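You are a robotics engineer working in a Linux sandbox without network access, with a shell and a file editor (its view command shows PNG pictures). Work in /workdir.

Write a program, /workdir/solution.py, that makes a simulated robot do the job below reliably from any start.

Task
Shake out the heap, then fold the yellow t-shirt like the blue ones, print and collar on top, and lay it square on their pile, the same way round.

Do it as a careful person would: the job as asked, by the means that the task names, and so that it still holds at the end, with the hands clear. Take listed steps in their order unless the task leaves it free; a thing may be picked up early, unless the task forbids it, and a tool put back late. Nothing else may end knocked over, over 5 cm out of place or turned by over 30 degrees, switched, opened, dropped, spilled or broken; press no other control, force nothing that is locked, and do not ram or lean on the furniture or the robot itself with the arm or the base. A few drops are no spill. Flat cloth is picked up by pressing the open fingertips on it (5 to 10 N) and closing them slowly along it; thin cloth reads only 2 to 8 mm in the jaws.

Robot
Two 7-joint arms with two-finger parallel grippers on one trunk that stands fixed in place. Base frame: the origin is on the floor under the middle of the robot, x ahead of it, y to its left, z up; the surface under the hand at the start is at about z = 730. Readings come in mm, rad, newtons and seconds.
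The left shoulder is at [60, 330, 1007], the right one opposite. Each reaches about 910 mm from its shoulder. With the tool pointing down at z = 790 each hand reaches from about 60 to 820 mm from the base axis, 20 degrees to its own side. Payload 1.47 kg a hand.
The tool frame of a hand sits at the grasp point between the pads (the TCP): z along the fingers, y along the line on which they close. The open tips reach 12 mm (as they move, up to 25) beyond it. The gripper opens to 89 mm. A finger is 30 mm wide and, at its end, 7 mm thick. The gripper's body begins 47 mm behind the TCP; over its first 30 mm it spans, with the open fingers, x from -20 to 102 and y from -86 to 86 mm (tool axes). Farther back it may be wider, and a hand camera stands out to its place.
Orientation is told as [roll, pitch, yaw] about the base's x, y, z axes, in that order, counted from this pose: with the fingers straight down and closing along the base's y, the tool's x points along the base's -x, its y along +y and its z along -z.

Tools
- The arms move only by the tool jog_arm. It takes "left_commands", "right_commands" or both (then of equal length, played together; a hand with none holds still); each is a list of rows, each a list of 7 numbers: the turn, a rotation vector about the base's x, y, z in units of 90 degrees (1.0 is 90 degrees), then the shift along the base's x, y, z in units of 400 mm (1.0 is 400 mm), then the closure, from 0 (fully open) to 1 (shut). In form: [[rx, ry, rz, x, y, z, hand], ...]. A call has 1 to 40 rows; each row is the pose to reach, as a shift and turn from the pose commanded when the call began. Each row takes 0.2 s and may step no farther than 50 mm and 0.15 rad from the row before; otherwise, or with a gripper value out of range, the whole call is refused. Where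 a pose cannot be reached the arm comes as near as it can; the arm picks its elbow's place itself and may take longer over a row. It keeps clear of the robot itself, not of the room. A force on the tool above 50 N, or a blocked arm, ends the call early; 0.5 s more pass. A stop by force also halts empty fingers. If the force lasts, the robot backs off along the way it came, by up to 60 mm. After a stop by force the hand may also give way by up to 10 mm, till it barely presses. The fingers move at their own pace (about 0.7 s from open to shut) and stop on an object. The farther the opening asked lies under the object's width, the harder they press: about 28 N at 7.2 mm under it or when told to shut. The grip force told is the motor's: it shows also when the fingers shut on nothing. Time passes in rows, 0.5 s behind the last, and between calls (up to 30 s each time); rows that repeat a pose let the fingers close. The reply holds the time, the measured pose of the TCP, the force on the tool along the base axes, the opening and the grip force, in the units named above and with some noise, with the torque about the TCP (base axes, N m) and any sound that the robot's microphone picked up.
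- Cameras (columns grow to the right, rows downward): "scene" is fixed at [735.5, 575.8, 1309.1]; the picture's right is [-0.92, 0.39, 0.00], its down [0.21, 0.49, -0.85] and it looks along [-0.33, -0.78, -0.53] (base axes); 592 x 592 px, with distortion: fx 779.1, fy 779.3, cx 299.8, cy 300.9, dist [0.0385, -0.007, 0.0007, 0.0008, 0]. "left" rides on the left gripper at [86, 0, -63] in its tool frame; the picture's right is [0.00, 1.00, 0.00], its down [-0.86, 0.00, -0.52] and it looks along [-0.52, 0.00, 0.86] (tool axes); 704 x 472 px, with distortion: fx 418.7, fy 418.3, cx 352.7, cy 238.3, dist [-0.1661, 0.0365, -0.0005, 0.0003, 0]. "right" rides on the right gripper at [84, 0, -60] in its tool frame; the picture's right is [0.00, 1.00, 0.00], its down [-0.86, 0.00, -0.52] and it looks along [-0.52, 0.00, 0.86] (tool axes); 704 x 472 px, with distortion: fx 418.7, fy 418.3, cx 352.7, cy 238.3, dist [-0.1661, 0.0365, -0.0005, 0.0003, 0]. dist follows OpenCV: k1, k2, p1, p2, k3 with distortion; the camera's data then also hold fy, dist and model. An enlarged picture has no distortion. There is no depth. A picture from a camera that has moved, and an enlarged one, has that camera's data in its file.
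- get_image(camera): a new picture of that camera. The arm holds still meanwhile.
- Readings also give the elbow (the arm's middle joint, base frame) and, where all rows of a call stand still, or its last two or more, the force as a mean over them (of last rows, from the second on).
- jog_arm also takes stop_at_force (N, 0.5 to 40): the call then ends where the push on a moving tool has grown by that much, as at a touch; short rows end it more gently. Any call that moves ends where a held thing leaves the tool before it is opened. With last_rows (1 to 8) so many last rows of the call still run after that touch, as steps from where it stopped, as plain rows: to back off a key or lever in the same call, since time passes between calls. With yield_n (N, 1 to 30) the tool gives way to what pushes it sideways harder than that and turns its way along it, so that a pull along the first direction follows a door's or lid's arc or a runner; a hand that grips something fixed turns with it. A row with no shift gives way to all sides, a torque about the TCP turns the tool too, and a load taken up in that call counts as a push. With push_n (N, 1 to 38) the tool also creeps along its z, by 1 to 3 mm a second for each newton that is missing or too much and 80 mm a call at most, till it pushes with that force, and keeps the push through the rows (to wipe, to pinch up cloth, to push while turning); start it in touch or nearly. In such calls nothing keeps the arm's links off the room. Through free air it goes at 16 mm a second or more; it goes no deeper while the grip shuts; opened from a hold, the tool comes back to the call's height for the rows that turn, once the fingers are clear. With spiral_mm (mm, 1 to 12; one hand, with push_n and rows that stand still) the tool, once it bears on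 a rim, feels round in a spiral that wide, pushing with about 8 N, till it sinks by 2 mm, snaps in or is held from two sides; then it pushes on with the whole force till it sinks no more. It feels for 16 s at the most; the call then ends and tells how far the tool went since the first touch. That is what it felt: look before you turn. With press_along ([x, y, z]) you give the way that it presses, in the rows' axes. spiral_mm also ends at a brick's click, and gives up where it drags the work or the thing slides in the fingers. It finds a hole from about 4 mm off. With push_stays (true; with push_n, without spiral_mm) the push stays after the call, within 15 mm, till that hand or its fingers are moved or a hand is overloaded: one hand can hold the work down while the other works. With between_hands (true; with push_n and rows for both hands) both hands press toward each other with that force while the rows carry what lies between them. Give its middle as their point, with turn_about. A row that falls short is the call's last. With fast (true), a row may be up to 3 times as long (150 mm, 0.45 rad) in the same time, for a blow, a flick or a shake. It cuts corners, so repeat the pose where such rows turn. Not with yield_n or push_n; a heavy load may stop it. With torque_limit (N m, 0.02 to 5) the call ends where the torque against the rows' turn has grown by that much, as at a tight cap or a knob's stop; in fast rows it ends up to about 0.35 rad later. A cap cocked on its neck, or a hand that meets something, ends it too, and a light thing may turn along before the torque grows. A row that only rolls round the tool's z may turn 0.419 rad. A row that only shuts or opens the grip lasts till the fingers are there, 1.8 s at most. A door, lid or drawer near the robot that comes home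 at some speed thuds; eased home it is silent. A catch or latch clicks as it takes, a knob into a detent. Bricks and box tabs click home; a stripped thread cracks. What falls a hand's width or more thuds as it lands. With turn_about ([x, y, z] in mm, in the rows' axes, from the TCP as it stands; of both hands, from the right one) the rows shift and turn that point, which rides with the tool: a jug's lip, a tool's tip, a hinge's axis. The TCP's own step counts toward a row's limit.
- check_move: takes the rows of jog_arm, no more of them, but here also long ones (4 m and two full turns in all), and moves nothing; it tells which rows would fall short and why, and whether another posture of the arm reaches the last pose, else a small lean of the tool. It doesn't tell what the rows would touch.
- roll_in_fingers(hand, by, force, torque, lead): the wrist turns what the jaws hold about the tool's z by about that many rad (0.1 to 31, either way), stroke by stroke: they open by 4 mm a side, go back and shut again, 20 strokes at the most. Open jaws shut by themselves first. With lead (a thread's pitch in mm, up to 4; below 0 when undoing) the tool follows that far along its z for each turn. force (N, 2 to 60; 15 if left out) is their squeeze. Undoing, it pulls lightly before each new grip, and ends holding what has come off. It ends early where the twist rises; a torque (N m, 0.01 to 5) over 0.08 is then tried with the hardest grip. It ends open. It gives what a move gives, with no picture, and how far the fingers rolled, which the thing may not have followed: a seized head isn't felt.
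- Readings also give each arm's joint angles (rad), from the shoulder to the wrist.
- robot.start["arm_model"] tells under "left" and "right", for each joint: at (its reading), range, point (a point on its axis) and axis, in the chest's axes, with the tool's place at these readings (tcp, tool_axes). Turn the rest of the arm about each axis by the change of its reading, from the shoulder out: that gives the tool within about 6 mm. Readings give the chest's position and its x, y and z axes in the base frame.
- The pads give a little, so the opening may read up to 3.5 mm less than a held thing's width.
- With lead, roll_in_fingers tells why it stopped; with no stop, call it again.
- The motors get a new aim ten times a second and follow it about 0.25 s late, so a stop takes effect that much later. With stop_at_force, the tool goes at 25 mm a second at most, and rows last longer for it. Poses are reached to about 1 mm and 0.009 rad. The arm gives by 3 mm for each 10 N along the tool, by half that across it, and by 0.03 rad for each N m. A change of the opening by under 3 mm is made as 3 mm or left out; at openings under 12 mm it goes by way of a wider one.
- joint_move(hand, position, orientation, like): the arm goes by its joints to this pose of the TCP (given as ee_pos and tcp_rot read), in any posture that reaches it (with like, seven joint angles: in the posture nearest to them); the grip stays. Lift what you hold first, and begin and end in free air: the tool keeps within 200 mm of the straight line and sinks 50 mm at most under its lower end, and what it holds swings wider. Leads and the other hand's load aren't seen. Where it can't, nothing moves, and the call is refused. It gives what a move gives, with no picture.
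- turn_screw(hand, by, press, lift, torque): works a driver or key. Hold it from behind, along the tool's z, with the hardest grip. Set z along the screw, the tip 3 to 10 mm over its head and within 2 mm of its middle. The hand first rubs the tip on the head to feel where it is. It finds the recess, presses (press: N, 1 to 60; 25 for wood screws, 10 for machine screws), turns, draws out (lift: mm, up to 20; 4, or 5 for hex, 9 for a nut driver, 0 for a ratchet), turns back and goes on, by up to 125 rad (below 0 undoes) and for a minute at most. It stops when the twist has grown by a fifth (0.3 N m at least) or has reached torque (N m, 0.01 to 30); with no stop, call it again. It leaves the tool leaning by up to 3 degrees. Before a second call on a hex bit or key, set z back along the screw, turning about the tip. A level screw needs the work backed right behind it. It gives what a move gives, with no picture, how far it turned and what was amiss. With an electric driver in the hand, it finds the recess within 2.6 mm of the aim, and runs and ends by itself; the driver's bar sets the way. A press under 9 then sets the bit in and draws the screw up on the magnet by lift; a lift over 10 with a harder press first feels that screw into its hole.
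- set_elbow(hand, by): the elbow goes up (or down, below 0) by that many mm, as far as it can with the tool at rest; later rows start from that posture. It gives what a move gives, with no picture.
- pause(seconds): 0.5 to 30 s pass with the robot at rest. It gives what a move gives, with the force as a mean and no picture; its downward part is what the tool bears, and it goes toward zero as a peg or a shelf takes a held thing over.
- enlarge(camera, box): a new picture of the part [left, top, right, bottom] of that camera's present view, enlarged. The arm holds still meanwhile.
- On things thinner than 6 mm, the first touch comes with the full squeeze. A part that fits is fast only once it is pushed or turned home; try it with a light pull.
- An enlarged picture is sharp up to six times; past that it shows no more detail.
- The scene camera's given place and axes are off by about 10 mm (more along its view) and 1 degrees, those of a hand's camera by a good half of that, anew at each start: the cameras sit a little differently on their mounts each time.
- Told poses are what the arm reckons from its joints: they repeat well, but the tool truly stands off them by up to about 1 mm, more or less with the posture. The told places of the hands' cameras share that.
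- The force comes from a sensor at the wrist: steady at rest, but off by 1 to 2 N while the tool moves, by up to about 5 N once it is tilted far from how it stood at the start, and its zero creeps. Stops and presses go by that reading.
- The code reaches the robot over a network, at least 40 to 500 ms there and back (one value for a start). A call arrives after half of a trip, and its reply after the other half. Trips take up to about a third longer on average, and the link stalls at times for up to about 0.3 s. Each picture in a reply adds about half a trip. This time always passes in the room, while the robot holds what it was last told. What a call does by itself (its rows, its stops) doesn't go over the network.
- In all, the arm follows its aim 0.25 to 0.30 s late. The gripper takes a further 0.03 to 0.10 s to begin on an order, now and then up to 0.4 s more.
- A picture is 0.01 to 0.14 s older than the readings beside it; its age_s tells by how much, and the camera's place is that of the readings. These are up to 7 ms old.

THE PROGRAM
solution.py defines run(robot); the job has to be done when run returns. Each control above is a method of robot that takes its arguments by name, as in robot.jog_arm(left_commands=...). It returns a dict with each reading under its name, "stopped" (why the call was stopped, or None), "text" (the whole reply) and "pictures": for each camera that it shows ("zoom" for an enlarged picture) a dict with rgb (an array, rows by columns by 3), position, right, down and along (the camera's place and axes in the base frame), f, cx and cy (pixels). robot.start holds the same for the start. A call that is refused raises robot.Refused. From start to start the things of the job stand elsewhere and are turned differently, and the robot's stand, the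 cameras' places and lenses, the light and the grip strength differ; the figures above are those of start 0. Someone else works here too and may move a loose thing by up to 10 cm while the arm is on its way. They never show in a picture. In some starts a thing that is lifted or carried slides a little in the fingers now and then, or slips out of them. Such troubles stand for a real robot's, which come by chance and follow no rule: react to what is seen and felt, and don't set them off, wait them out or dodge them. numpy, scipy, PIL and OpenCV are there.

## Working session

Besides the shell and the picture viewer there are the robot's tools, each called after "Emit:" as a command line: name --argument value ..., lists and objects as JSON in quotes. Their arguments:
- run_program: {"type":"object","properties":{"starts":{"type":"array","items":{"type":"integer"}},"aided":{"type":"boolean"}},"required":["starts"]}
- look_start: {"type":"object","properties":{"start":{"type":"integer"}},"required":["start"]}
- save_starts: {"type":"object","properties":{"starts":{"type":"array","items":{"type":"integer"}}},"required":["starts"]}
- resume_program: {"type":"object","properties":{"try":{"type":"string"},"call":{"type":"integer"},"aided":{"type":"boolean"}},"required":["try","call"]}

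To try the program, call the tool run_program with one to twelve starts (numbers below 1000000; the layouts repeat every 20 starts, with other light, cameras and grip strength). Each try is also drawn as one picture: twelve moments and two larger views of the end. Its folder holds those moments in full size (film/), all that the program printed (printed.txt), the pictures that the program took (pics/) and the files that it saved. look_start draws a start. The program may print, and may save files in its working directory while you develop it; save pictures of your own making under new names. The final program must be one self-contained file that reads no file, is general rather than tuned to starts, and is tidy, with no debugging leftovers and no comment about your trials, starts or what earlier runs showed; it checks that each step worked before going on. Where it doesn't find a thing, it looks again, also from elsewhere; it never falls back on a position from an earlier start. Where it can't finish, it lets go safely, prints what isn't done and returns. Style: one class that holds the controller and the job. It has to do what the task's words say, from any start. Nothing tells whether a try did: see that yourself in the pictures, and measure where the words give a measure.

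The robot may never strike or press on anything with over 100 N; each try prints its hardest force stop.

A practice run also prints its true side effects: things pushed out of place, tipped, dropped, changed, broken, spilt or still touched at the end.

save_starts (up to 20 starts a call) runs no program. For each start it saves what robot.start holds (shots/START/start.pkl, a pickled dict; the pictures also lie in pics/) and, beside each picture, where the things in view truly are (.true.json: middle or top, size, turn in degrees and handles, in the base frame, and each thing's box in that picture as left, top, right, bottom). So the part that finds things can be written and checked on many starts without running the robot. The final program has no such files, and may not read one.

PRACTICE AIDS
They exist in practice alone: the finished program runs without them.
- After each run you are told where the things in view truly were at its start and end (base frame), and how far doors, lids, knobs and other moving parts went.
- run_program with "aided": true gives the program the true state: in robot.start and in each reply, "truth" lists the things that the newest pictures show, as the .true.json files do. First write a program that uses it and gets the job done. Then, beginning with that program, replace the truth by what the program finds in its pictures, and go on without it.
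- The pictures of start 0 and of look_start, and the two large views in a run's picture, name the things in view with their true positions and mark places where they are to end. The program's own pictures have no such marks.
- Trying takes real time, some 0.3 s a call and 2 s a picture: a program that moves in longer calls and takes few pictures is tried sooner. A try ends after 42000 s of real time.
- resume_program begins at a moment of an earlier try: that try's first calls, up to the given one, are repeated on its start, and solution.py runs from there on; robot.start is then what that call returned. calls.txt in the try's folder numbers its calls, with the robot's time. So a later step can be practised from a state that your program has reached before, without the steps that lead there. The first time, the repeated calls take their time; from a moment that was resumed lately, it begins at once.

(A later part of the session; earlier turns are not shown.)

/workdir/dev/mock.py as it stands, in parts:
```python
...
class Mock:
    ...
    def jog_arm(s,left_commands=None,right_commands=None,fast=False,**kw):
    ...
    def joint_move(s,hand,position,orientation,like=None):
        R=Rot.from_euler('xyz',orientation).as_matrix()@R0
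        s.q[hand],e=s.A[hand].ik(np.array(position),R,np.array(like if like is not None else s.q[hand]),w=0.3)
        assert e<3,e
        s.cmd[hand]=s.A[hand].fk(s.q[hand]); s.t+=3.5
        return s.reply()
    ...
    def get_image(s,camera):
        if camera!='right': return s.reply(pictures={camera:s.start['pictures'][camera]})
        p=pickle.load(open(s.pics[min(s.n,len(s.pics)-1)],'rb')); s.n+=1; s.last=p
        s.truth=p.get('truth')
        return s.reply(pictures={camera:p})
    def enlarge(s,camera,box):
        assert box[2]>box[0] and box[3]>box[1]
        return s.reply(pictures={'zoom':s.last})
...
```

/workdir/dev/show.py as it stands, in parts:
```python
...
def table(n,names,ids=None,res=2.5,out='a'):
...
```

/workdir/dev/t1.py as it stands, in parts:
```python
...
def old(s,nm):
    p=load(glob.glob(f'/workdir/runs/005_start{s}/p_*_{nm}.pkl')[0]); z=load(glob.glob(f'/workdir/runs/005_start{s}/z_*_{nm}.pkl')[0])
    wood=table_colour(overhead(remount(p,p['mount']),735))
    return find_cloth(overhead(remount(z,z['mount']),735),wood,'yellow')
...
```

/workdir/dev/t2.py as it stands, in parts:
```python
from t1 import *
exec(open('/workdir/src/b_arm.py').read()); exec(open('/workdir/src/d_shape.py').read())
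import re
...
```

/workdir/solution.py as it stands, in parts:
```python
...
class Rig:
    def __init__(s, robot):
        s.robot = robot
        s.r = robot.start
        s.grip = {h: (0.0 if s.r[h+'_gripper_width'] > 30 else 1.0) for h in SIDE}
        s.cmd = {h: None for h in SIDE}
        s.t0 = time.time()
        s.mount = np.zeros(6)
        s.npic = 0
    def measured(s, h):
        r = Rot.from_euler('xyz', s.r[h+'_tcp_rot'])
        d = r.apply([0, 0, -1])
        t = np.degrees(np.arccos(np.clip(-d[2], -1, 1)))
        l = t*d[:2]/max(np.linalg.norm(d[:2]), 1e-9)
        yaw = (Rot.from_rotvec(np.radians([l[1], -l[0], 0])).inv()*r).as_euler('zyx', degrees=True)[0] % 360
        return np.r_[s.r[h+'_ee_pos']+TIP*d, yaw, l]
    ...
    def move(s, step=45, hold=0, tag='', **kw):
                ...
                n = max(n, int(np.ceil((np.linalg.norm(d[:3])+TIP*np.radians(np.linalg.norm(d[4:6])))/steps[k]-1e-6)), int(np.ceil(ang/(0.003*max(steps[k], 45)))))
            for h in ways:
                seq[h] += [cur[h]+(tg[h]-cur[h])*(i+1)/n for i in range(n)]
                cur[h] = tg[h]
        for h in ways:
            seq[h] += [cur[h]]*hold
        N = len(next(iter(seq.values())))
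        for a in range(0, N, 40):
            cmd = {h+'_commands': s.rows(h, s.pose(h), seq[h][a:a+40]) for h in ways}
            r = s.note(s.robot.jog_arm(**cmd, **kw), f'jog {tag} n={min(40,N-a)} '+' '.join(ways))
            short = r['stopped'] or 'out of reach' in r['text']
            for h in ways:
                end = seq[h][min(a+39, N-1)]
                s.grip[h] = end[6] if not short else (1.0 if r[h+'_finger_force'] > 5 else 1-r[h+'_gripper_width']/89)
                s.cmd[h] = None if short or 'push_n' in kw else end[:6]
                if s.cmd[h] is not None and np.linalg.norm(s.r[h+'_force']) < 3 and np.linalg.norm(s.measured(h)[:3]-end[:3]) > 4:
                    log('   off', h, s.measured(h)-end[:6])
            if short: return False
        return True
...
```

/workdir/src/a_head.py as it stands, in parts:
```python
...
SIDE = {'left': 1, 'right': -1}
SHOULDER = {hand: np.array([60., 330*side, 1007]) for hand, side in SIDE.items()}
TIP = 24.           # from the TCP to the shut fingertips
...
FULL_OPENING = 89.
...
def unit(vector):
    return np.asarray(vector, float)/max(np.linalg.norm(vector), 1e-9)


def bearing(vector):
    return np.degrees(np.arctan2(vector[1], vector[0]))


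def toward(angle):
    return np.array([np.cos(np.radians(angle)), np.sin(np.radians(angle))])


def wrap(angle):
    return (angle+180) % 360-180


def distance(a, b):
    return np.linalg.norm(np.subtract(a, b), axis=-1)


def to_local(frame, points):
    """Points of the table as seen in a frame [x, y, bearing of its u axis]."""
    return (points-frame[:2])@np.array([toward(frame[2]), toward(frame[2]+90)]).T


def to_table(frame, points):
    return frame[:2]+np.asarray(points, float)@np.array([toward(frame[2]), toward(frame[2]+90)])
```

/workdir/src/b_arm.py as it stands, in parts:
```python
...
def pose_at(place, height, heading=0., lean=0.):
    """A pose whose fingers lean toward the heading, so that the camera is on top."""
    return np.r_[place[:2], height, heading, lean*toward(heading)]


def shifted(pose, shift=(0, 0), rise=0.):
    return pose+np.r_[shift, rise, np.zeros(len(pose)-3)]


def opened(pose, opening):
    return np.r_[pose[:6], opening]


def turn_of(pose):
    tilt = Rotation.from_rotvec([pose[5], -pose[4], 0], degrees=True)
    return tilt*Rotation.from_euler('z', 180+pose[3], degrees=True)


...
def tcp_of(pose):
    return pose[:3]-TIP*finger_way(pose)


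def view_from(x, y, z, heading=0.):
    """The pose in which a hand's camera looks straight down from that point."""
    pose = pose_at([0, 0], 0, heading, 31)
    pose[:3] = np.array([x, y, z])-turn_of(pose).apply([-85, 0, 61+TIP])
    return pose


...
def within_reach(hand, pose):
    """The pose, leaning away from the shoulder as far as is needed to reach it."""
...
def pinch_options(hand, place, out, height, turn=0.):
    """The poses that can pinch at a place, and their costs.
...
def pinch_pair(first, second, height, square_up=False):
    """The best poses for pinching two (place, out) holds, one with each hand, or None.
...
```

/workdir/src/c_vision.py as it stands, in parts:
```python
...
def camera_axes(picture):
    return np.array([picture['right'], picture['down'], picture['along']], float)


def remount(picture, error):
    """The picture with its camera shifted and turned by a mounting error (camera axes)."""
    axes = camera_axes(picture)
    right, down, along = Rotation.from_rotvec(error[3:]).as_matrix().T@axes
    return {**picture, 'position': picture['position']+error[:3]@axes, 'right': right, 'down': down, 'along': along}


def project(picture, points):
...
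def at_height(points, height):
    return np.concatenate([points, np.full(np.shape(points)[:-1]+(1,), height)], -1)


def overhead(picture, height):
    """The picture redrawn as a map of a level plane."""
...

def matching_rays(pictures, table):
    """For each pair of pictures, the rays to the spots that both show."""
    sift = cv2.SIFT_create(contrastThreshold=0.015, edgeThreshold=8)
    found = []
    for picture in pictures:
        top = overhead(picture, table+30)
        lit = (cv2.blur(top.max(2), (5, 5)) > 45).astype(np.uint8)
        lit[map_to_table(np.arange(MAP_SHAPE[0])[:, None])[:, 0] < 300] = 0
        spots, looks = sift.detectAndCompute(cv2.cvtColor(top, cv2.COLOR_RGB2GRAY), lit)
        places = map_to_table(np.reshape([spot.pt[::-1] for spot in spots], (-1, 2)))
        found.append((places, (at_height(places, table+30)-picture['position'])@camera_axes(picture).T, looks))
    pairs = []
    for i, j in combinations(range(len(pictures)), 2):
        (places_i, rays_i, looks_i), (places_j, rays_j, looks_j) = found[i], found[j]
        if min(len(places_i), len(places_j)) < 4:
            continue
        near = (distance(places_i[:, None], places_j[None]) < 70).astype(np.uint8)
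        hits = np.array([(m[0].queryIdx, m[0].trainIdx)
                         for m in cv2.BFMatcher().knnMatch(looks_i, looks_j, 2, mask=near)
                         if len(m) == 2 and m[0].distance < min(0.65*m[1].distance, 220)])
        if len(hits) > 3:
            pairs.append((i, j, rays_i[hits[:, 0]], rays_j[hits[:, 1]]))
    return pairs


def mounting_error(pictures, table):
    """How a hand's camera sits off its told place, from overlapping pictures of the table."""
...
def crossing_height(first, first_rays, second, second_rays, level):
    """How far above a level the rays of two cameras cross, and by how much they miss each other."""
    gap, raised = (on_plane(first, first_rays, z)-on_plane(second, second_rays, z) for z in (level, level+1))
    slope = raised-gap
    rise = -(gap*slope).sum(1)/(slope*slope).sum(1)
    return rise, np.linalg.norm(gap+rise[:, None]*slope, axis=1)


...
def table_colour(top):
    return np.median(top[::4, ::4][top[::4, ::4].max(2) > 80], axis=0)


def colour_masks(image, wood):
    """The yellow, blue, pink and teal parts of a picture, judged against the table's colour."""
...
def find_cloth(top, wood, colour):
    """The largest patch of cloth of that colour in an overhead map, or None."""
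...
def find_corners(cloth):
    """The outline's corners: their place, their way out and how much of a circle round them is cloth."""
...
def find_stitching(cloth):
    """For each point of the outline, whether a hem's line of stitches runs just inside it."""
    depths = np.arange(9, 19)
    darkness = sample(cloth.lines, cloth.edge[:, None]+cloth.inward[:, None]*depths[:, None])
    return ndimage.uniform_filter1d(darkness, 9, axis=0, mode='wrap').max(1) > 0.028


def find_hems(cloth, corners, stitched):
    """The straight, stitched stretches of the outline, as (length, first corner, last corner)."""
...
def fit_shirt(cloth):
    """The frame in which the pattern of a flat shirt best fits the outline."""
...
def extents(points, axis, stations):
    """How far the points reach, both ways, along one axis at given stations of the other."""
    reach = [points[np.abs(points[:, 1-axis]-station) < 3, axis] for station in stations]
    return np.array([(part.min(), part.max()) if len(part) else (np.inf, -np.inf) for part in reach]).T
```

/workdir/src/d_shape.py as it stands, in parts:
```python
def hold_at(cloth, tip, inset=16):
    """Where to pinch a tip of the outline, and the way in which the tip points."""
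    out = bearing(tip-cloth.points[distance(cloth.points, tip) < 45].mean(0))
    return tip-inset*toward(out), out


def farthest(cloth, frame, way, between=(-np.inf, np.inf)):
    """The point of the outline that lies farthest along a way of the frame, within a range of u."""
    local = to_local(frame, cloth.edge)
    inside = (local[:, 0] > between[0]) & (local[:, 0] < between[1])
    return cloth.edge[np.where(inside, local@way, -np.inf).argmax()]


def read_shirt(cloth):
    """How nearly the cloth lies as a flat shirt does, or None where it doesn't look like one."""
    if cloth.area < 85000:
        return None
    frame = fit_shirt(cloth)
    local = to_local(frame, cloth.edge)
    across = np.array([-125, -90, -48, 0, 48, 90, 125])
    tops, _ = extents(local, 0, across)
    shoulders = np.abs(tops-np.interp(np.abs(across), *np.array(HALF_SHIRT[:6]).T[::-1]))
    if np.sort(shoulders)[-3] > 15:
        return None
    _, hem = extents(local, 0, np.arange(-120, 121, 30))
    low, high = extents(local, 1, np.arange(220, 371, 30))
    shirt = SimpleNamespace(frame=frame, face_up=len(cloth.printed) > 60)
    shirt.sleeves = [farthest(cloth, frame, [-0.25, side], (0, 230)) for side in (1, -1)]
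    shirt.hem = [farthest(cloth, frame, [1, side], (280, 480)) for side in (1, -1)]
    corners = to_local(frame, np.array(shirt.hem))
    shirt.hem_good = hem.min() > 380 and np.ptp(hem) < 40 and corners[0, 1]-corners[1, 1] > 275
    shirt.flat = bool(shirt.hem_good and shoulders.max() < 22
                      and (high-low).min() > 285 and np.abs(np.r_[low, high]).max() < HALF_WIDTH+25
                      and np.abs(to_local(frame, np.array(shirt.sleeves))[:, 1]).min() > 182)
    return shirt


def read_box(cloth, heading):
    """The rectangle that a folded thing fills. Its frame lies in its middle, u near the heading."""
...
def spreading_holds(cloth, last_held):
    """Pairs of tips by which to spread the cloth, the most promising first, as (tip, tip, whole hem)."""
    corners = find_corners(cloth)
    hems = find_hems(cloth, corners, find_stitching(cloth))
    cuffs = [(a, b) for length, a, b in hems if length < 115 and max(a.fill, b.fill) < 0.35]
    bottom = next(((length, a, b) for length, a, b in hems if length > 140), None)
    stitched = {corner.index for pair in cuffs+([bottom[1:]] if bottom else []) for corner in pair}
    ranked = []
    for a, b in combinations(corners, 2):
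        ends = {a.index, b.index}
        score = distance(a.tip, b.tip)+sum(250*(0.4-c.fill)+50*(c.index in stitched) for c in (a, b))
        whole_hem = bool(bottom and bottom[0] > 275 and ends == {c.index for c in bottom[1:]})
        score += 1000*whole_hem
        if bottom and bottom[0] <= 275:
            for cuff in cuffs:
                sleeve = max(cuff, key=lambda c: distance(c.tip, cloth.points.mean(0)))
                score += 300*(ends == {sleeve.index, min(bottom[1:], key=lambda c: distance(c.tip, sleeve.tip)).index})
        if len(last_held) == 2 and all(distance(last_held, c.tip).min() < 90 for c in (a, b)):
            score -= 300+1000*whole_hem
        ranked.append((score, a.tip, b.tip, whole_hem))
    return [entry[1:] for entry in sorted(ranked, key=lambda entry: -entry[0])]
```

View /workdir/v/a.png

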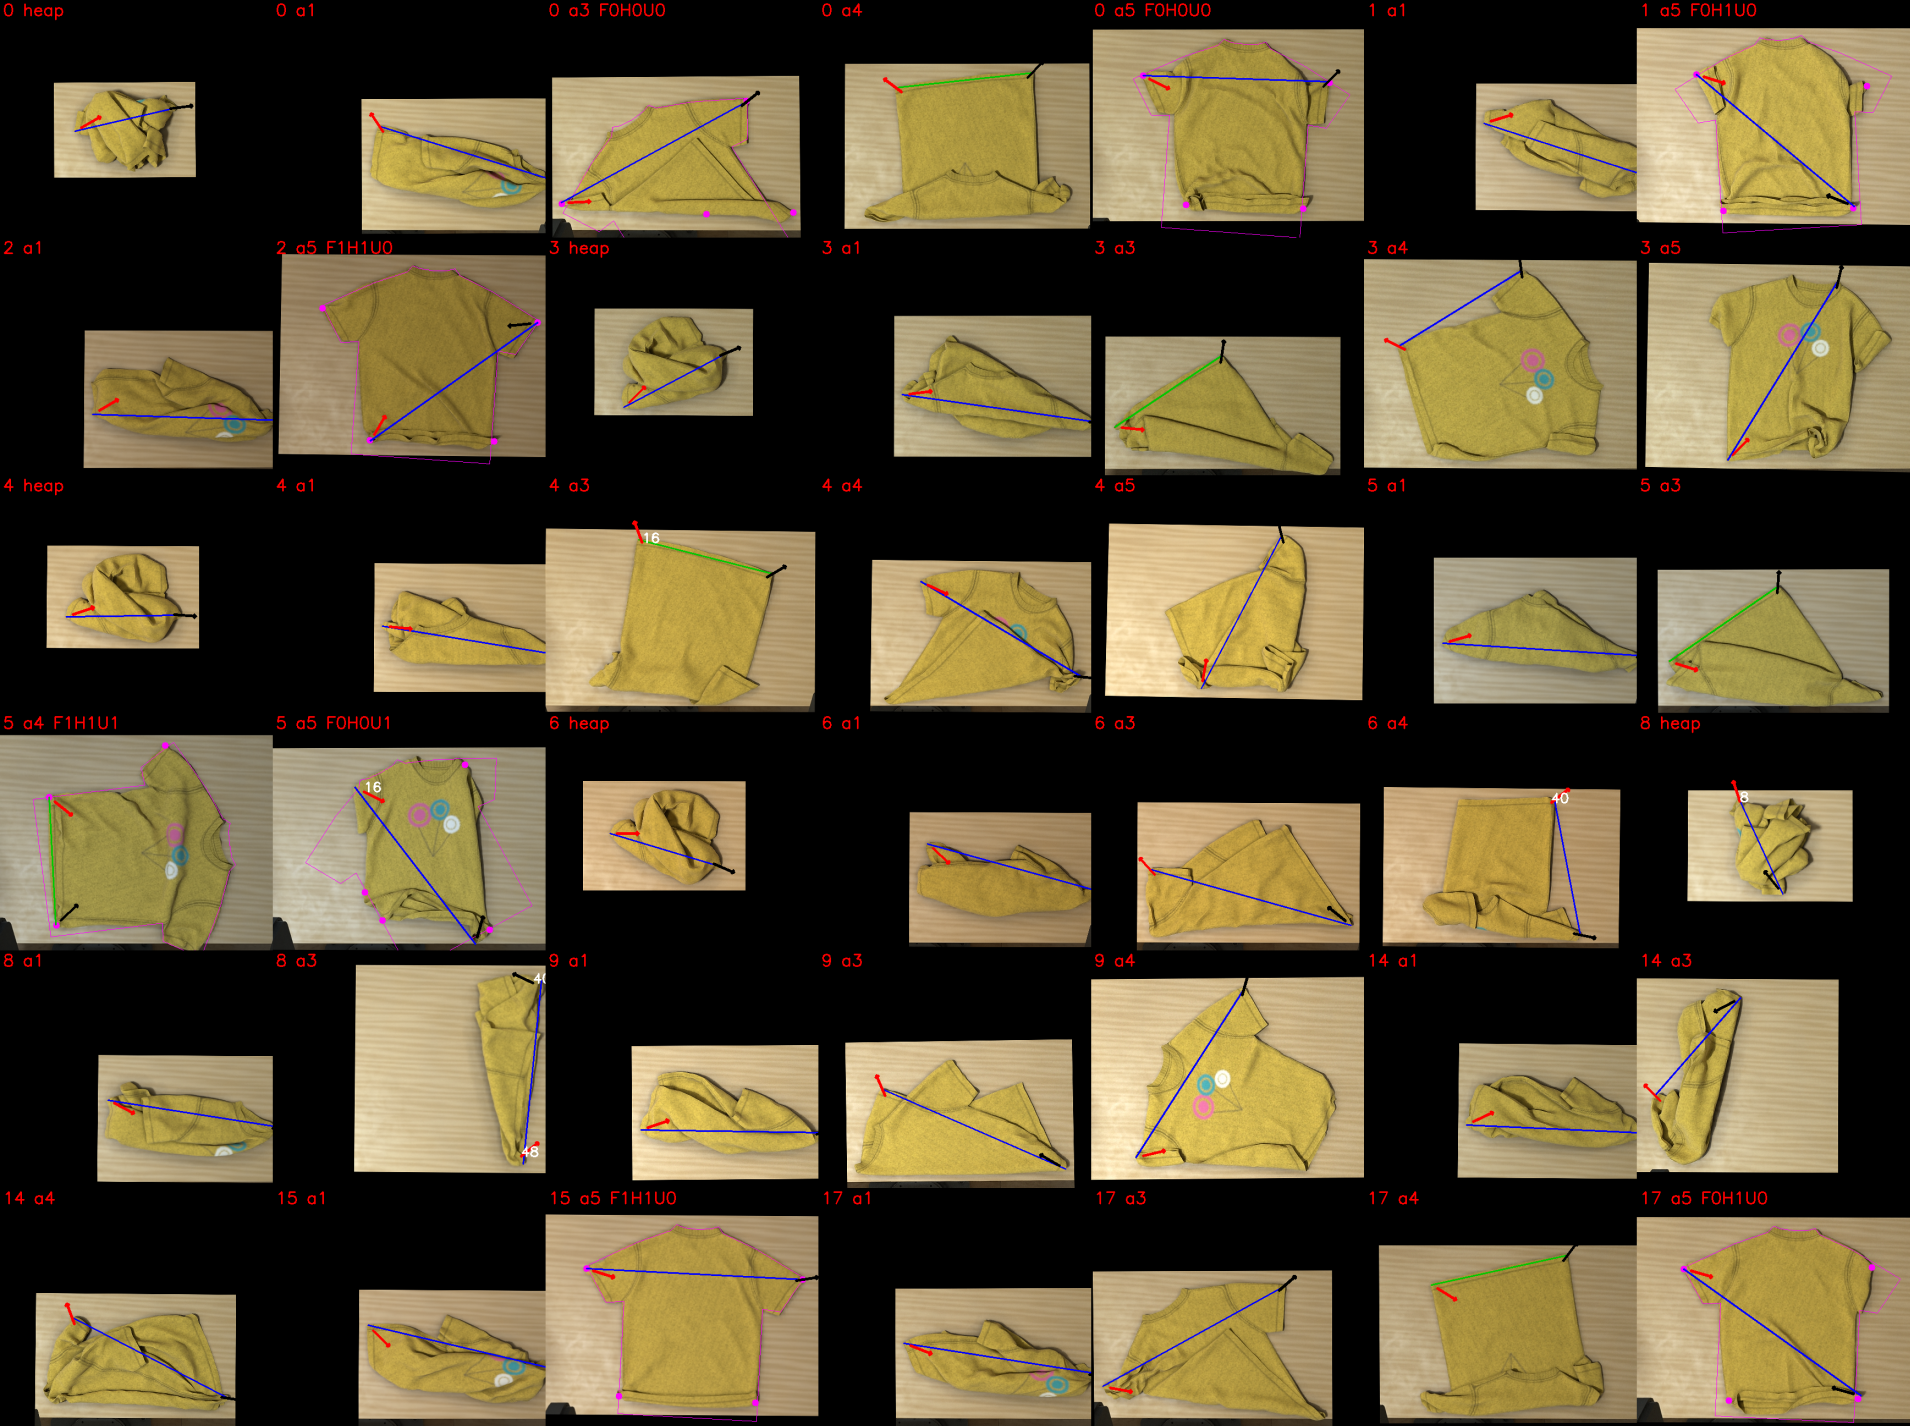

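```bash
cd /workdir/dev; cat > t3.py <<'EOF'
from t2 import *
def meas(c):
    frame=fit_shirt(c); local=to_local(frame,c.edge)
    across = np.array([-125, -90, -48, 0, 48, 90, 125]); tops,_=extents(local,0,across)
    sh=tops-np.interp(np.abs(across), *np.array(HALF_SHIRT[:6]).T[::-1])
    _,hem=extents(local,0,np.arange(-120,121,30)); lo,hi=extents(local,1,np.arange(220,371,30))
    sl=to_local(frame,np.array([farthest(c, frame, [-0.25, side], (0, 230)) for side in (1, -1)]))
    f=lambda a:' '.join(f'{x:.0f}' for x in np.ravel(a))
    return f'fr {f(frame)} | sh {f(sh)} | hem {hem.min():.0f}-{hem.max():.0f} | lo {f(lo)} | hi {f(hi)} | sl {f(sl)}'
if __name__=='__main__':
    for s,nm in [(3,'a4'),(3,'a5'),(17,'a5'),(0,'a5'),(1,'a5'),(2,'a5'),(15,'a5'),(5,'a4'),(9,'a4')]:
        print(s,nm,meas(old(s,nm)))
EOF
python3 t3.py
```

```text
3 a4 fr 542 -404 107 | sh 7 8 20 17 21 -1 -0 | hem 410-437 | lo -158 -159 -157 -161 -161 -160 | hi 159 157 155 154 147 134 | sl 79 208 114 -236
3 a5 fr 735 -249 177 | sh 1 5 21 15 29 1 11 | hem 329-434 | lo -157 -158 -159 -159 -158 -156 | hi 142 123 121 120 115 102 | sl 146 204 118 -208
17 a5 fr 721 -228 177 | sh 3 1 4 3 3 -3 -3 | hem 394-429 | lo -158 -155 -152 -148 -144 -138 | hi 150 152 152 154 155 170 | sl 82 181 107 -246
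0 a5 fr 718 -219 176 | sh 5 -1 0 -1 2 0 15 | hem 359-392 | lo -144 -141 -138 -135 -127 -113 | hi 156 157 157 157 159 163 | sl 82 199 97 -225
1 a5 fr 727 -196 183 | sh 0 -3 10 2 8 9 28 | hem 396-414 | lo -156 -157 -158 -155 -151 -158 | hi 146 144 144 142 140 140 | sl 124 189 74 -195
2 a5 fr 743 -236 176 | sh -3 -4 1 3 8 -3 0 | hem 398-404 | lo -155 -151 -148 -143 -140 -135 | hi 158 157 158 158 158 158 | sl 109 244 111 -247
15 a5 fr 725 -215 177 | sh -1 -3 2 2 4 -2 -1 | hem 405-411 | lo -158 -157 -155 -152 -152 -149 | hi 156 157 157 157 157 155 | sl 109 246 111 -247
5 a4 fr 513 -399 97 | sh 2 0 16 19 10 -2 -1 | hem 407-423 | lo -148 -149 -156 -158 -159 -162 | hi 157 155 150 145 142 141 | sl 117 236 124 -241
9 a4 fr 567 -5 240 | sh 19 19 32 24 18 5 4 | hem 285-433 | lo -149 -136 -121 -105 -90 -75 | hi 156 156 157 158 160 156 | sl 106 242 94 -220
```

```bash
cd /workdir/src; python3 - <<'EOF'
s=open('d_shape.py').read()
s=s.replace("""    if np.sort(shoulders)[-3] > 15:
        return None
""","""    if np.median(shoulders[[0, 1, 5, 6]]) > 10 or shoulders[2:5].max() > 35:
        return None
""").replace("min() > 182","min() > 178").replace("bottom[0] > 275","bottom[0] > 262").replace("bottom[0] <= 275","bottom[0] <= 262").replace("corners[1, 1] > 275","corners[1, 1] > 262").replace("np.ptp(hem) < 40","np.ptp(hem) < 45")
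s=s.replace("""    stitched = {corner.index for pair in cuffs+([bottom[1:]] if bottom else []) for corner in pair}
""","""    on_hem = {corner.index for corner in corners
              if any(stitched.take(corner.index+way*np.arange(5, 20), mode='wrap').mean() > 0.7 for way in (1, -1))}
""").replace("hems = find_hems(cloth, corners, find_stitching(cloth))","stitched = find_stitching(cloth)\n    hems = find_hems(cloth, corners, stitched)").replace("(c.index in stitched)","(c.index in on_hem)")
open('d_shape.py','w').write(s)
EOF
cat > e_job.py <<'EOF'

# ---------------------------------------------------------------- the job

class ShirtFolder:
    TABLE = 730.
    PARK = {'left': pose_at([400, 380], 1050, 70), 'right': pose_at([450, -250], 1100)}
    OVER_WORK = view_from(480, -200, 1450)
    OVER_PILE = view_from(500, -700, 1350)
    NEAR, FAR = 345., 735.      # the lines between which the shirt is laid out
    PINCH = 32.                 # the opening with which cloth is pinched
    MOST_SPREADS = 9

    def __init__(self, robot):
        self.robot = robot
        self.state = robot.start
        self.opening = dict.fromkeys(SIDE, FULL_OPENING)
        self.mount = np.zeros(6)
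        self.wood = None
        self.last_held = []

    # ------------------------------------------------------------ moving

    def pose(self, hand):
        turn = Rotation.from_euler('xyz', self.state[hand+'_tcp_rot'])
        way = turn.apply([0, 0, -1])
        lean = np.degrees(np.arccos(min(-way[2], 1)))*unit(way[:2])
        tip = self.state[hand+'_ee_pos']+TIP*way
        heading = (turn_of([0, 0, 0, 0, *lean]).inv()*turn).as_rotvec(degrees=True)[2]
        outward = bearing(tip-SHOULDER[hand])
        return np.r_[tip, outward+wrap(heading-outward), lean]

    def holds(self, hand):
        return self.opening[hand] == 0 and self.state[hand+'_gripper_width'] > 1

    def move(self, paths, step=45, **options):
        """Take the hands together through their waypoints: poses, with or without an opening.

        Step is the length of a row, for all waypoints or for each. True if nothing stopped the move.
        """
        count = len(next(iter(paths.values())))
        steps = np.broadcast_to(step, count)
        rows = {hand: [opened(self.pose(hand), self.opening[hand])] for hand in paths}
        for k in range(count):
            legs = {hand: (rows[hand][-1], within_reach(hand, np.r_[path[k], rows[hand][-1][6]][:7]))
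                    for hand, path in paths.items()}
            parts = 1
            for start, end in legs.values():
                tilt, spin = np.radians(distance(start[4:6], end[4:6])), np.radians(end[3]-start[3])
                parts = max(parts, (distance(start[:3], end[:3])+TIP*tilt)/steps[k],
                            np.hypot(tilt, spin)/(0.0027*max(steps[k], 45)))
            for hand, (start, end) in legs.items():
                rows[hand] += [opened(row, end[6]) for row in np.linspace(start, end, int(np.ceil(parts))+1)[1:]]
        if steps.max() > 46:
            options['fast'] = True
        for first in range(1, len(rows[hand]), 40):
            if not self.send({hand: rows[hand][first:first+40] for hand in rows}, options):
                return False
        return True

    def send(self, rows, options):
        commands = {}
        for hand, poses in rows.items():
            now = self.pose(hand)
            commands[hand+'_commands'] = [
                [*(turn_of(pose)*turn_of(now).inv()).as_rotvec(degrees=True)/90,
                 *(tcp_of(pose)-tcp_of(now))/400, 1-pose[6]/FULL_OPENING] for pose in poses]
        self.state = self.robot.jog_arm(**commands, **options)
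        for hand, poses in rows.items():
            width = self.state[hand+'_gripper_width']
            if not self.state['stopped']:
                self.opening[hand] = poses[-1][6]
            elif width > 20 or self.opening[hand]:
                self.opening[hand] = min(width, FULL_OPENING)
        return not self.state['stopped'] and 'out of reach' not in self.state['text']

    def retire(self, right):
        """Park the left hand and take the right one, open, to a pose."""
        paths = {}
        for hand, goal in (('left', self.PARK['left']), ('right', right)):
            now = self.pose(hand)
            paths[hand] = [shifted(now, rise=max(self.TABLE+170-now[2], 0)), opened(goal, FULL_OPENING), goal, goal]
        self.move(paths, 140)

    def pinch(self, poses, opening=None):
        """Press the open fingertips on the cloth and shut them. True if every hand has cloth."""
        opening = opening or self.PINCH
        above = {hand: [opened(shifted(pose, rise=140), opening)]+2*[shifted(pose, rise=45)]
                 for hand, pose in poses.items()}
        down = {hand: [shifted(pose, rise=8), pose, pose]+[opened(pose, width) for width in self.closing(opening)]
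                for hand, pose in poses.items()}
        return self.move(above, 120) and self.move(down, 20) and all(map(self.holds, poses))

    def closing(self, opening):
        return [opening/2, 0]

    def letting_go(self, pose, opening=None):
        """The waypoints that leave cloth at a pose."""
        return [pose, pose, opened(pose, opening or self.PINCH), shifted(pose, rise=40)]

    def put_down(self):
        """Lay down whatever the hands still hold, and let go."""
        paths = {}
        for hand in filter(self.holds, SIDE):
            pose = self.pose(hand)
            if pose[2] > self.TABLE+250:
                pose[:2] = self.NEAR+40, np.clip(pose[1], -440, 50)
            pose[2] = min(pose[2], self.TABLE+(15 if pose[1] > -450 else 90))
            paths[hand] = self.letting_go(pose)
        if paths:
            self.move(paths, 80)
        self.move({hand: [opened(self.pose(hand), max(self.opening[hand], self.PINCH))] for hand in SIDE})
        self.last_held = []

    # ------------------------------------------------------------ looking

    def picture(self, box=None):
        if box is None:
            return remount(self.robot.get_image(camera='right')['pictures']['right'], self.mount)
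        return remount(self.robot.enlarge(camera='right', box=box)['pictures']['zoom'], self.mount)

    def get_ready(self):
        """Turn the wrists to the middle of their range, and learn how the right hand's camera sits."""
        for hand, pose in self.PARK.items():
            self.state = self.robot.joint_move(
                hand=hand, position=list(tcp_of(pose)), orientation=list(turn_of(pose).as_euler('xyz')),
                like=[0.1, -0.3, 0, 2.0, 0, 1.3, np.radians(pose[3])])
        pictures = []
        for view in ((500, -620, 1150), (500, -700, 1230, -75), (500, -430, 1400), (520, -170, 1230, 65)):
            self.move({'right': 2*[view_from(*view)]}, 100)
            pictures.append(self.picture())
        self.mount = mounting_error(pictures, self.TABLE)

    def look(self, colour, height, views):
        """The cloth of that colour, seen closely from the first of the views that shows it, or None."""
        for view in views:
            self.retire(view)
            picture = self.picture()
            top = overhead(picture, height)
            self.wood = table_colour(top)
            cloth = find_cloth(top, self.wood, colour)
            if cloth:
                spots = project(picture, at_height(cloth.edge, height))
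                last = np.tile(picture['rgb'].shape[1::-1], 2)-1
                picture = self.picture(np.clip(np.r_[spots.min(0)-20, spots.max(0)+20], 0, last).astype(int).tolist())
                cloth = find_cloth(overhead(picture, height), self.wood, colour)
            if cloth:
                cloth.picture = picture
                return cloth
        return None

    def look_at_work(self, thickness=5):
        return self.look('yellow', self.TABLE+thickness, [self.OVER_WORK, view_from(600, -400, 1450), self.OVER_PILE])

    def front_faces_away(self, middle):
        """Whether the fixed camera sees the print on the far side of the shirt that hangs at that point."""
        picture = self.robot.get_image(camera='scene')['pictures']['scene']
        masks = colour_masks(picture['rgb'], table_colour(overhead(picture, self.TABLE)))
        among_yellow = cv2.morphologyEx(masks.yellow.astype(np.uint8), cv2.MORPH_CLOSE, np.ones((61, 61), np.uint8))
        spots = np.argwhere((masks.pink | masks.teal) & (among_yellow > 0))[:, ::-1]
        return (distance(spots, project(picture, middle)) < 120).sum() > 40

    def find_pile(self):
        """The pile's rectangle, with u running from the collar to the fold, and its height; or None."""
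        first = self.look('blue', self.TABLE+50, [self.OVER_PILE, view_from(500, -450, 1400), view_from(600, -800, 1300)])
        if first is None:
            return None
        middle = first.points.mean(0)
        height = self.TABLE+50
        seen = [self.look('blue', height, [view_from(*middle+shift, 1200)]) for shift in ([-40, 160], [-20, 0])]
        if not all(cloth and len(cloth.pink) > 50 for cloth in seen):
            return None
        rays = [(at_height(cloth.pink.mean(0), height)-cloth.picture['position'])[None]@camera_axes(cloth.picture).T
                for cloth in seen]
        height += crossing_height(seen[0].picture, rays[0], seen[1].picture, rays[1], height)[0][0]
        cloth = find_cloth(overhead(seen[1].picture, height), self.wood, 'blue')
        pile = max((read_box(cloth, heading) for heading in (0, 90)), key=lambda box: box.size[0])
        if to_local(pile.frame, cloth.printed.mean(0))[0] < 0:
            pile.frame[2] += 180
        pile.height = height
        return pile

    # ------------------------------------------------------------ shaking out

    def on_table(self, tip):
        return tip[0] > 285 and tip[1] < 115

    def shake(self, cloth):
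        """Lift the cloth by one tip, shake it and draw it out along the table."""
        tips = [corner.tip for corner in sorted(find_corners(cloth), key=lambda corner: corner.fill)]
        for tip in tips+[cloth.edge[distance(cloth.edge, [500, -200]).argmin()]]:
            poses, costs = pinch_options('right', *hold_at(cloth, tip, 20), self.TABLE)
            if self.on_table(tip) and len(poses):
                break
        else:
            return False
        high = pose_at([560, -150], self.TABLE+590, 20, 50)
        swings = [shifted(high, [0, 58*way], 40*way) for way in (1, 1, -1, -1, 1, 1, -1, -1, 1)]
        path = [high, *swings, shifted(high, [30, 200], -20), *self.letting_go(pose_at([400, -440], self.TABLE+12, -70))]
        self.last_held = []
        return (self.pinch({'right': poses[costs.argmin()]})
                and self.move({'right': path}, [110]+9*[149]+[110]+4*[90]))

    def spread(self, poses, whole_hem, front_away=None):
        """Lift the cloth by two tips, pull it taut and fling it out; by the hem, face down."""
        if not self.pinch(poses, self.hem_pinch if whole_hem else None):
            return False
        line = poses['left'][:2]-poses['right'][:2]
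        span, turn = np.linalg.norm(line), wrap(90-bearing(line))
        centre = -140 if whole_hem else -195

        def abreast(x, height, lean, span):
            return {hand: np.r_[x, centre+SIDE[hand]*span/2, self.TABLE+height, poses[hand][3]+turn, lean, 0]
                    for hand in SIDE}

        def along(stages):
            return {hand: [stage[hand] for stage in stages] for hand in SIDE}

        start, hang = (poses['left']+poses['right'])/2, 420
        halfway = {hand: np.r_[(start[:2]+[hang, centre])/2+SIDE[hand]*span/2*toward(90-turn/2),
                               self.TABLE+280, poses[hand][3]+turn/2, poses[hand][4:6]/2] for hand in SIDE}
        if not self.move(along([halfway, abreast(hang, 490, 25, span)]), 100):
            return False
        self.move(along([abreast(hang, 490, 25, span+220)]), 10, stop_at_force=4)
        if not all(map(self.holds, SIDE)):
            return False
        span = self.pose('left')[1]-self.pose('right')[1]-10
        if whole_hem and front_away is None:
            front_away = self.front_faces_away([hang, centre, self.TABLE+220])
        if whole_hem and front_away:
            swing = [(740, 500, 50), (740, 500, 50), (740, 500, 50), (420, 500, 20), (440, 310, 15), (560, 100, 5)]
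            steps = [60, 60, 60, 149, 149, 149]
            end = abreast(self.FAR, 10, 0, span-6)
        else:
            swing = [] if whole_hem else [(480+60*way, 500+35*way, 25) for way in (1, 1, -1, -1, 1, 1, -1)]
            swing += [(400, 490, 25), (770, 520, 55), (720, 310, 40), (560, 100, 15)]
            steps = len(swing)*[149]
            end = abreast(self.NEAR, 10, 0, span-6)
        paths = along([abreast(*stage, span) for stage in swing])
        self.last_held = [pose[:2] for pose in end.values()]
        return self.move({hand: paths[hand]+self.hem_release(end[hand], whole_hem) for hand in SIDE}, steps+5*[65])

    hem_pinch = 32

    def hem_release(self, pose, whole_hem):
        return self.letting_go(pose)+[shifted(pose, rise=90)]

    def hem_holds(self, cloth, a, b):
        return hold_at(cloth, a), hold_at(cloth, b)

    def open_further(self, cloth, shirt, hem_again):
        """Make the move that promises most toward a flat shirt. True if it was made by the hem."""
        choices = spreading_holds(cloth, self.last_held)
        if shirt and shirt.hem_good and (shirt.flat or not hem_again):
            choices.insert(0, (*shirt.hem, True))
        elif shirt and cloth.area > 100000:
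            choices.insert(0, (*shirt.sleeves, False))
        for a, b, whole_hem in choices[:5]:
            holds = self.hem_holds(cloth, a, b) if whole_hem else (hold_at(cloth, a, 20), hold_at(cloth, b, 20))
            poses = self.on_table(a) and self.on_table(b) and pinch_pair(*holds, self.TABLE, True)
            if poses:
                front_away = None
                if shirt and whole_hem:
                    body = cloth.points.mean(0)-poses['right'][:2]
                    top_away = body@toward(bearing(poses['left']-poses['right'])-90) > 0
                    front_away = top_away == shirt.face_up
                if not self.spread(poses, whole_hem, front_away):
                    self.put_down()
                return whole_hem
        if not self.shake(cloth):
            self.put_down()
        return False

    def lay_flat(self, shake_first=True):
        """Shake the shirt out till it lies flat and face down. Gives the cloth and the shirt, or None."""
        by_hem = 0
        for count in range(self.MOST_SPREADS):
            cloth = self.look_at_work()
            if cloth is None:
                return None
            shirt = read_shirt(cloth)
            if shirt and shirt.flat and not shirt.face_up and all(self.side_poses(cloth, shirt, side) for side in (0, 1)):
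                return cloth, shirt
            if count == 0 and shake_first:
                if not self.shake(cloth):
                    self.put_down()
            else:
                by_hem = by_hem+1 if self.open_further(cloth, shirt, by_hem > 1) else 0
        return None

    # ------------------------------------------------------------ folding

    def fold_over(self, poses, crease, allowance, landing):
        """Pinch, and carry the pinched points over a line, given as a frame whose u axis points across it."""
        if not self.pinch(poses):
            return False
        paths = {}
        for hand, pose in poses.items():
            reach = -to_local(crease, pose[:2])[0]
            end = shifted(pose, (2*reach-allowance)*toward(crease[2]), landing)
            paths[hand] = [shifted(pose, reach*toward(crease[2]), 0.8*reach), *self.letting_go(end)]
        return self.move(paths, 40)

    def side_poses(self, cloth, shirt, side):
        return pinch_pair(hold_at(cloth, shirt.sleeves[side]), hold_at(cloth, shirt.hem[side]), self.TABLE)

    def fold_sides(self, cloth, shirt, width):
        """Fold both sides in, with their sleeves. Gives the strip that is left, or None."""
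        for side, sign in enumerate((1, -1)):
            crease = np.r_[to_table(shirt.frame, [0, sign*width/2]), shirt.frame[2]-90*sign]
            shirt.sleeves[side] = farthest(cloth, shirt.frame, [-0.25, sign], (0, 230))
            shirt.hem[side] = farthest(cloth, shirt.frame, [1, sign], (280, 480))
            poses = self.side_poses(cloth, shirt, side)
            if not (poses and self.fold_over(poses, crease, 20, 13)):
                return None
            cloth = self.look_at_work(8)
            if cloth is None:
                return None
        return cloth

    def fold_in_half(self, cloth, shirt, length):
        """Fold the hem's half of the strip onto the collar's. Gives the packet, or None."""
        strip = read_box(cloth, shirt.frame[2])
        local = to_local(strip.frame, cloth.edge)
        across = np.array([1, -1])*max(strip.size[1]/2-20, 75)
        _, hem = extents(local, 0, np.clip(across, -strip.size[1]/2+22, strip.size[1]/2-22))
        holds = [(to_table(strip.frame, [u-10, v]), strip.frame[2]) for u, v in zip(hem, across)]
        poses = np.isfinite(hem).all() and pinch_pair(*holds, self.TABLE)
        crease = np.r_[to_table(strip.frame, [local[:, 0].min()+length-4, 0]), strip.frame[2]+180]
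        if not (poses and self.fold_over(poses, crease, 28, 24)):
            return None
        return self.look_at_work(16)

EOF
cat > f_exp.py <<'EOF'
    def carry(self, cloth, heading, pile, style):
        packet = read_box(cloth, heading)
        self.log('packet', packet)
        length = packet.size[0]
        out = packet.frame[2]
        edge = to_table(packet.frame, [length/2, 0])
        turn = wrap(pile.frame[2]+180-out)
        if style == 'scoop' and toward(out)[0] > 0:
            style = 'narrow'
        outward = bearing(edge-SHOULDER['right'][:2])
        heading, turn = min(((wrap(out+s), turn+t) for s in (90, -90) for t in (0, 360, -360)),
                            key=lambda c: max(abs(c[0]-outward), abs(c[0]+c[1]+50), abs(c[0]+c[1]+25)))
        goal = to_table(pile.frame, [length/2, 0])
        back = toward(pile.frame[2])
        self.log('carry', style, heading, turn)
        if style == 'scoop':
            lean, opening = 50., 60.
            lower = (opening/2+7)*np.sin(np.radians(lean))
            grip = np.r_[edge+toward(out)*(8-opening/2*np.cos(np.radians(lean))), self.TABLE+lower, heading, -lean*toward(out)]
            inside = shifted(grip, -32*toward(out))
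            shut = shifted(inside, opening/2*np.cos(np.radians(lean))*toward(out)*0.5, -lower+14)
            self.move({'right': [opened(shifted(grip, rise=120), opening), shifted(grip, rise=20), shifted(grip, rise=20)]}, 120)
            self.move({'right': [grip, grip, inside, inside, opened((inside+shut)/2, 36), opened(shut, 14), opened(shut, 0)]}, 16)
            if not self.holds('right'):
                self.put_down()
                self.log('scoop missed')
                return self.carry(self.look_at_work(16), out, pile, 'wide')
            end = np.r_[goal-12*back, pile.height+16, heading+turn, -lean*back]
            release = [end, end, opened(shifted(end, rise=8), 36), shifted(end, 50*back, 12), shifted(end, 70*back, 70)]
            grip = shut
        else:
            opening, inset = {'narrow': (40, 10), 'wide': (60, 20)}[style]
            grip = pose_at(edge-inset*toward(out), self.TABLE-(opening > 50)*2, heading)
            if not self.pinch({'right': grip}, opening):
                return False
            end = pose_at(goal-5*back, pile.height+14, heading+turn)
            release = self.letting_go(end, 45)+[shifted(end, rise=80)]
        raised = pose_at(grip[:2]-toward(out)*0.7*length, self.TABLE+0.85*length, heading)
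        clear = pose_at(raised, pile.height+length+45, heading)
        over = pose_at(goal-back*(length+30), pile.height+length+25, heading+turn)
        if not self.move({'right': [raised, clear, shifted(over, rise=20), over, over]}, [45, 45, 75, 45, 45]):
            return False
        self.snap('scene', 'carry')
        return self.move({'right': [shifted(over, 35*back, -25)]+release}, 35)

    def turn_over(self, cloth, heading):
        packet = read_box(cloth, heading)
        self.log('packet', packet)
        length, out = packet.size[0], packet.frame[2]
        holds = [(to_table(packet.frame, [length/2-10, v]), out) for v in (75, -75)]
        poses = pinch_pair(*holds, self.TABLE)
        if not (poses and self.pinch(poses)):
            return False
        way = -toward(out)
        return self.move({hand: [shifted(p, way*130, 200), shifted(p, way*60, 270), shifted(p, -way*70, 260), shifted(p, -way*70, 255), shifted(p, -way*35, 228)]
                          + self.letting_go(shifted(p, way*190, 18)) for hand, p in poses.items()}, 45)

    def work(self, shake_first, style):
        self.get_ready()
        pile = self.find_pile()
        self.log('pile', pile)
        for attempt in range(2):
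            flat = self.lay_flat(shake_first and not attempt)
            if not flat:
                return
            cloth, shirt = flat
            cloth = self.fold_sides(cloth, shirt, 186)
            if cloth:
                self.log('strip', read_box(cloth, shirt.frame[2]))
                cloth = self.fold_in_half(cloth, shirt, 229)
            if cloth:
                break
            self.put_down()
            self.MOST_SPREADS = 3
        else:
            return
        heading = shirt.frame[2]
        if style == 'two':
            if not self.turn_over(cloth, heading):
                return self.put_down()
            cloth = self.look_at_work(16)
            packet = read_box(cloth, heading+180)
            self.log('turned', packet)
            pile.frame[2] += 0
            done = self.carry_plain(cloth, heading+180, pile)
        else:
            done = self.carry(cloth, heading, pile, style)
        if not done:
            self.put_down()
        cloth = self.look('yellow', pile.height+15, [view_from(*pile.frame[:2]+[-20, 0], 1250)])
        self.log('placed', cloth and read_box(cloth, pile.frame[2]))

    def carry_plain(self, cloth, heading, pile):
        packet = read_box(cloth, heading)
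        length, out = packet.size[0], packet.frame[2]
        edge = to_table(packet.frame, [length/2, 0])
        turn = wrap(pile.frame[2]-out)
        outward = bearing(edge-SHOULDER['right'][:2])
        heading, turn = min(((wrap(out+s), turn+t) for s in (90, -90) for t in (0, 360, -360)),
                            key=lambda c: max(abs(c[0]-outward), abs(c[0]+c[1]+50), abs(c[0]+c[1]+25)))
        goal = to_table(pile.frame, [length/2, 0])
        back = toward(pile.frame[2])
        grip = pose_at(edge-12*toward(out), self.TABLE, heading)
        if not self.pinch({'right': grip}, 44):
            return False
        end = pose_at(goal-12*back, pile.height+3, heading+turn)
        raised = pose_at(grip[:2]-toward(out)*0.7*length, self.TABLE+0.85*length, heading)
        clear = pose_at(raised, pile.height+length+30, heading)
        over = pose_at(goal-back*(length+30), pile.height+length, heading+turn)
        if not self.move({'right': [raised, clear, shifted(over, rise=30), over, over]}, [45, 45, 75, 45, 45]):
            return False
        self.snap('scene', 'carry')
        return self.move({'right': [shifted(over, 35*back, -25)]+self.letting_go(end, 44)}, 35)

EOF
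cat > y_dbg.py <<'EOF'

import time, pickle, sys
np.set_printoptions(precision=1, suppress=True, linewidth=200)
CENTRES = {(521,-155):0,(538,-153):1,(515,-162):2,(516,-151):3,(523,-148):4,(509,-159):5,(528,-148):6,(515,-151):7,(516,-171):8,(515,-178):9,(542,-161):10,(533,-172):12,(533,-150):13,(532,-181):14,(518,-173):15,(531,-174):16,(531,-156):17,(513,-153):18,(539,-154):19}
def log(*a):
    with open('log.txt', 'a') as f: print(*a, file=f)
def layout(robot):
    t = [t for t in robot.start.get('truth') or [] if 'yellow' in t['name']]
    return CENTRES[min(CENTRES, key=lambda c: np.hypot(c[0]-t[0]['centre'][0], c[1]-t[0]['centre'][1]))] if t else 0
class Spy:
    def __init__(s, robot):
        s.r = robot; s.start = robot.start; s.Refused = robot.Refused; s.t0 = time.time(); s.n = 0; s.calls = 0; s.job = None
    def __getattr__(s, name):
        def call(**kw):
            f = sys._getframe(1); names = []
            while f: names.append(f.f_code.co_name); f = f.f_back
            names = [n for n in names if n not in ('send', 'move', 'picture', 'look', 'call', 'snap') and not n.startswith('<')]
            r = getattr(s.r, name)(**kw); s.calls += 1
            if name in ('get_image', 'enlarge'):
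                c = 'zoom' if name == 'enlarge' else kw['camera']
                tag = names[1] if names[0] == 'look_at_work' else names[0]
                pickle.dump({**r['pictures'][c], 'truth': r.get('truth'), 'mount': s.job.mount, 'wood': s.job.wood, 'held': s.job.last_held}, open(f'p_{s.n:03d}_{c}_{tag}.pkl', 'wb'))
                if c != 'right': log(f'   pic {s.n} {c} {tag} call {s.calls}', *[f"open {t.get('lies_open')}" for t in r.get('truth') or [] if 'yellow' in t['name']])
                s.n += 1
            else:
                extra = [l for l in r['text'].split('\n') if not l.startswith(('time_s', 'left_', 'right_', 'chest', 'left joints', 'right joints'))]
                hs = [h for h in SIDE if h+'_commands' in kw or kw.get('hand') == h]
                n = len(kw.get(hs[0]+'_commands', [])) if hs else 0
                log(f"[{r['time_s']:.1f} real {time.time()-s.t0:.0f}] jog {names[0]} n={n}", *[f"{h[0].upper()} {np.array(r[h+'_ee_pos'])} w{r[h+'_gripper_width']} F{r[h+'_force']} q{np.round(r[h+'_joint angles'],1)}" for h in hs], *extra)
            return r
        return call
EOF
cat > z_run.py <<'EOF'

class Trial(ShirtFolder):
    log = staticmethod(log)
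    def snap(self, c, name): self.robot.get_image(camera=c)
    def closing(self, opening): return [0] if self.quick else [opening/2, 0]
    def hem_holds(self, cloth, a, b):
        if self.hem == 0: return hold_at(cloth, a, 16), hold_at(cloth, b, 16)
        if self.hem == 1: return hold_at(cloth, a, 8), hold_at(cloth, b, 8)
        e = unit(b-a); n = np.array([-e[1], e[0]]); n *= np.sign(n@(cloth.points.mean(0)-a))
        return (a+12*e+8*n, bearing(-e)), (b-12*e+8*n, bearing(e))
    def hem_release(self, pose, whole_hem):
        if not (whole_hem and self.hem == 2): return super().hem_release(pose, whole_hem)
        out = np.array([np.sign(pose[0]-540), 0]); low = shifted(pose, rise=-3)
        return [low, low, opened(low, 22), shifted(low, 42*out), shifted(low, 45*out, 60)]
    def spread(self, poses, whole_hem, front_away=None):
        log('SPREAD', whole_hem, front_away, poses)
        return super().spread(poses, whole_hem, front_away)
    def front_faces_away(self, middle):
        r = super().front_faces_away(middle); log('FRONT', r); return r

def run(robot):
    k = layout(robot)
    spy = Spy(robot); job = spy.job = Trial(spy)
    shake_first, job.quick, job.hem, style = {
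        0: (1, 1, 0, 'narrow'), 2: (0, 0, 1, 'scoop'), 15: (1, 0, 2, 'two'), 17: (0, 1, 2, 'wide'), 8: (1, 1, 1, 'two'), 12: (0, 0, 0, 'scoop'),
        1: (1, 0, 1, 'narrow'), 3: (0, 1, 0, 'two'), 4: (1, 1, 2, 'scoop'), 5: (0, 0, 2, 'narrow'), 6: (1, 0, 0, 'wide'), 9: (0, 1, 1, 'scoop')}.get(k, (1, 0, 0, 'narrow'))
    job.hem_pinch = (32, 26, 34)[job.hem]
    job.MOST_SPREADS = 8
    log('LAYOUT', k, shake_first, job.quick, job.hem, style)
    job.work(shake_first, style)
EOF
cat > mk.sh <<'EOF'
#!/bin/bash
cd /workdir/src; cat a_head.py b_arm.py c_vision.py d_shape.py e_job.py "$@" > ../solution.py; python3 -m py_compile ../solution.py && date
EOF
chmod +x mk.sh; ./mk.sh f_exp.py y_dbg.py z_run.py
```

```text
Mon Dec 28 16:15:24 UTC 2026
```

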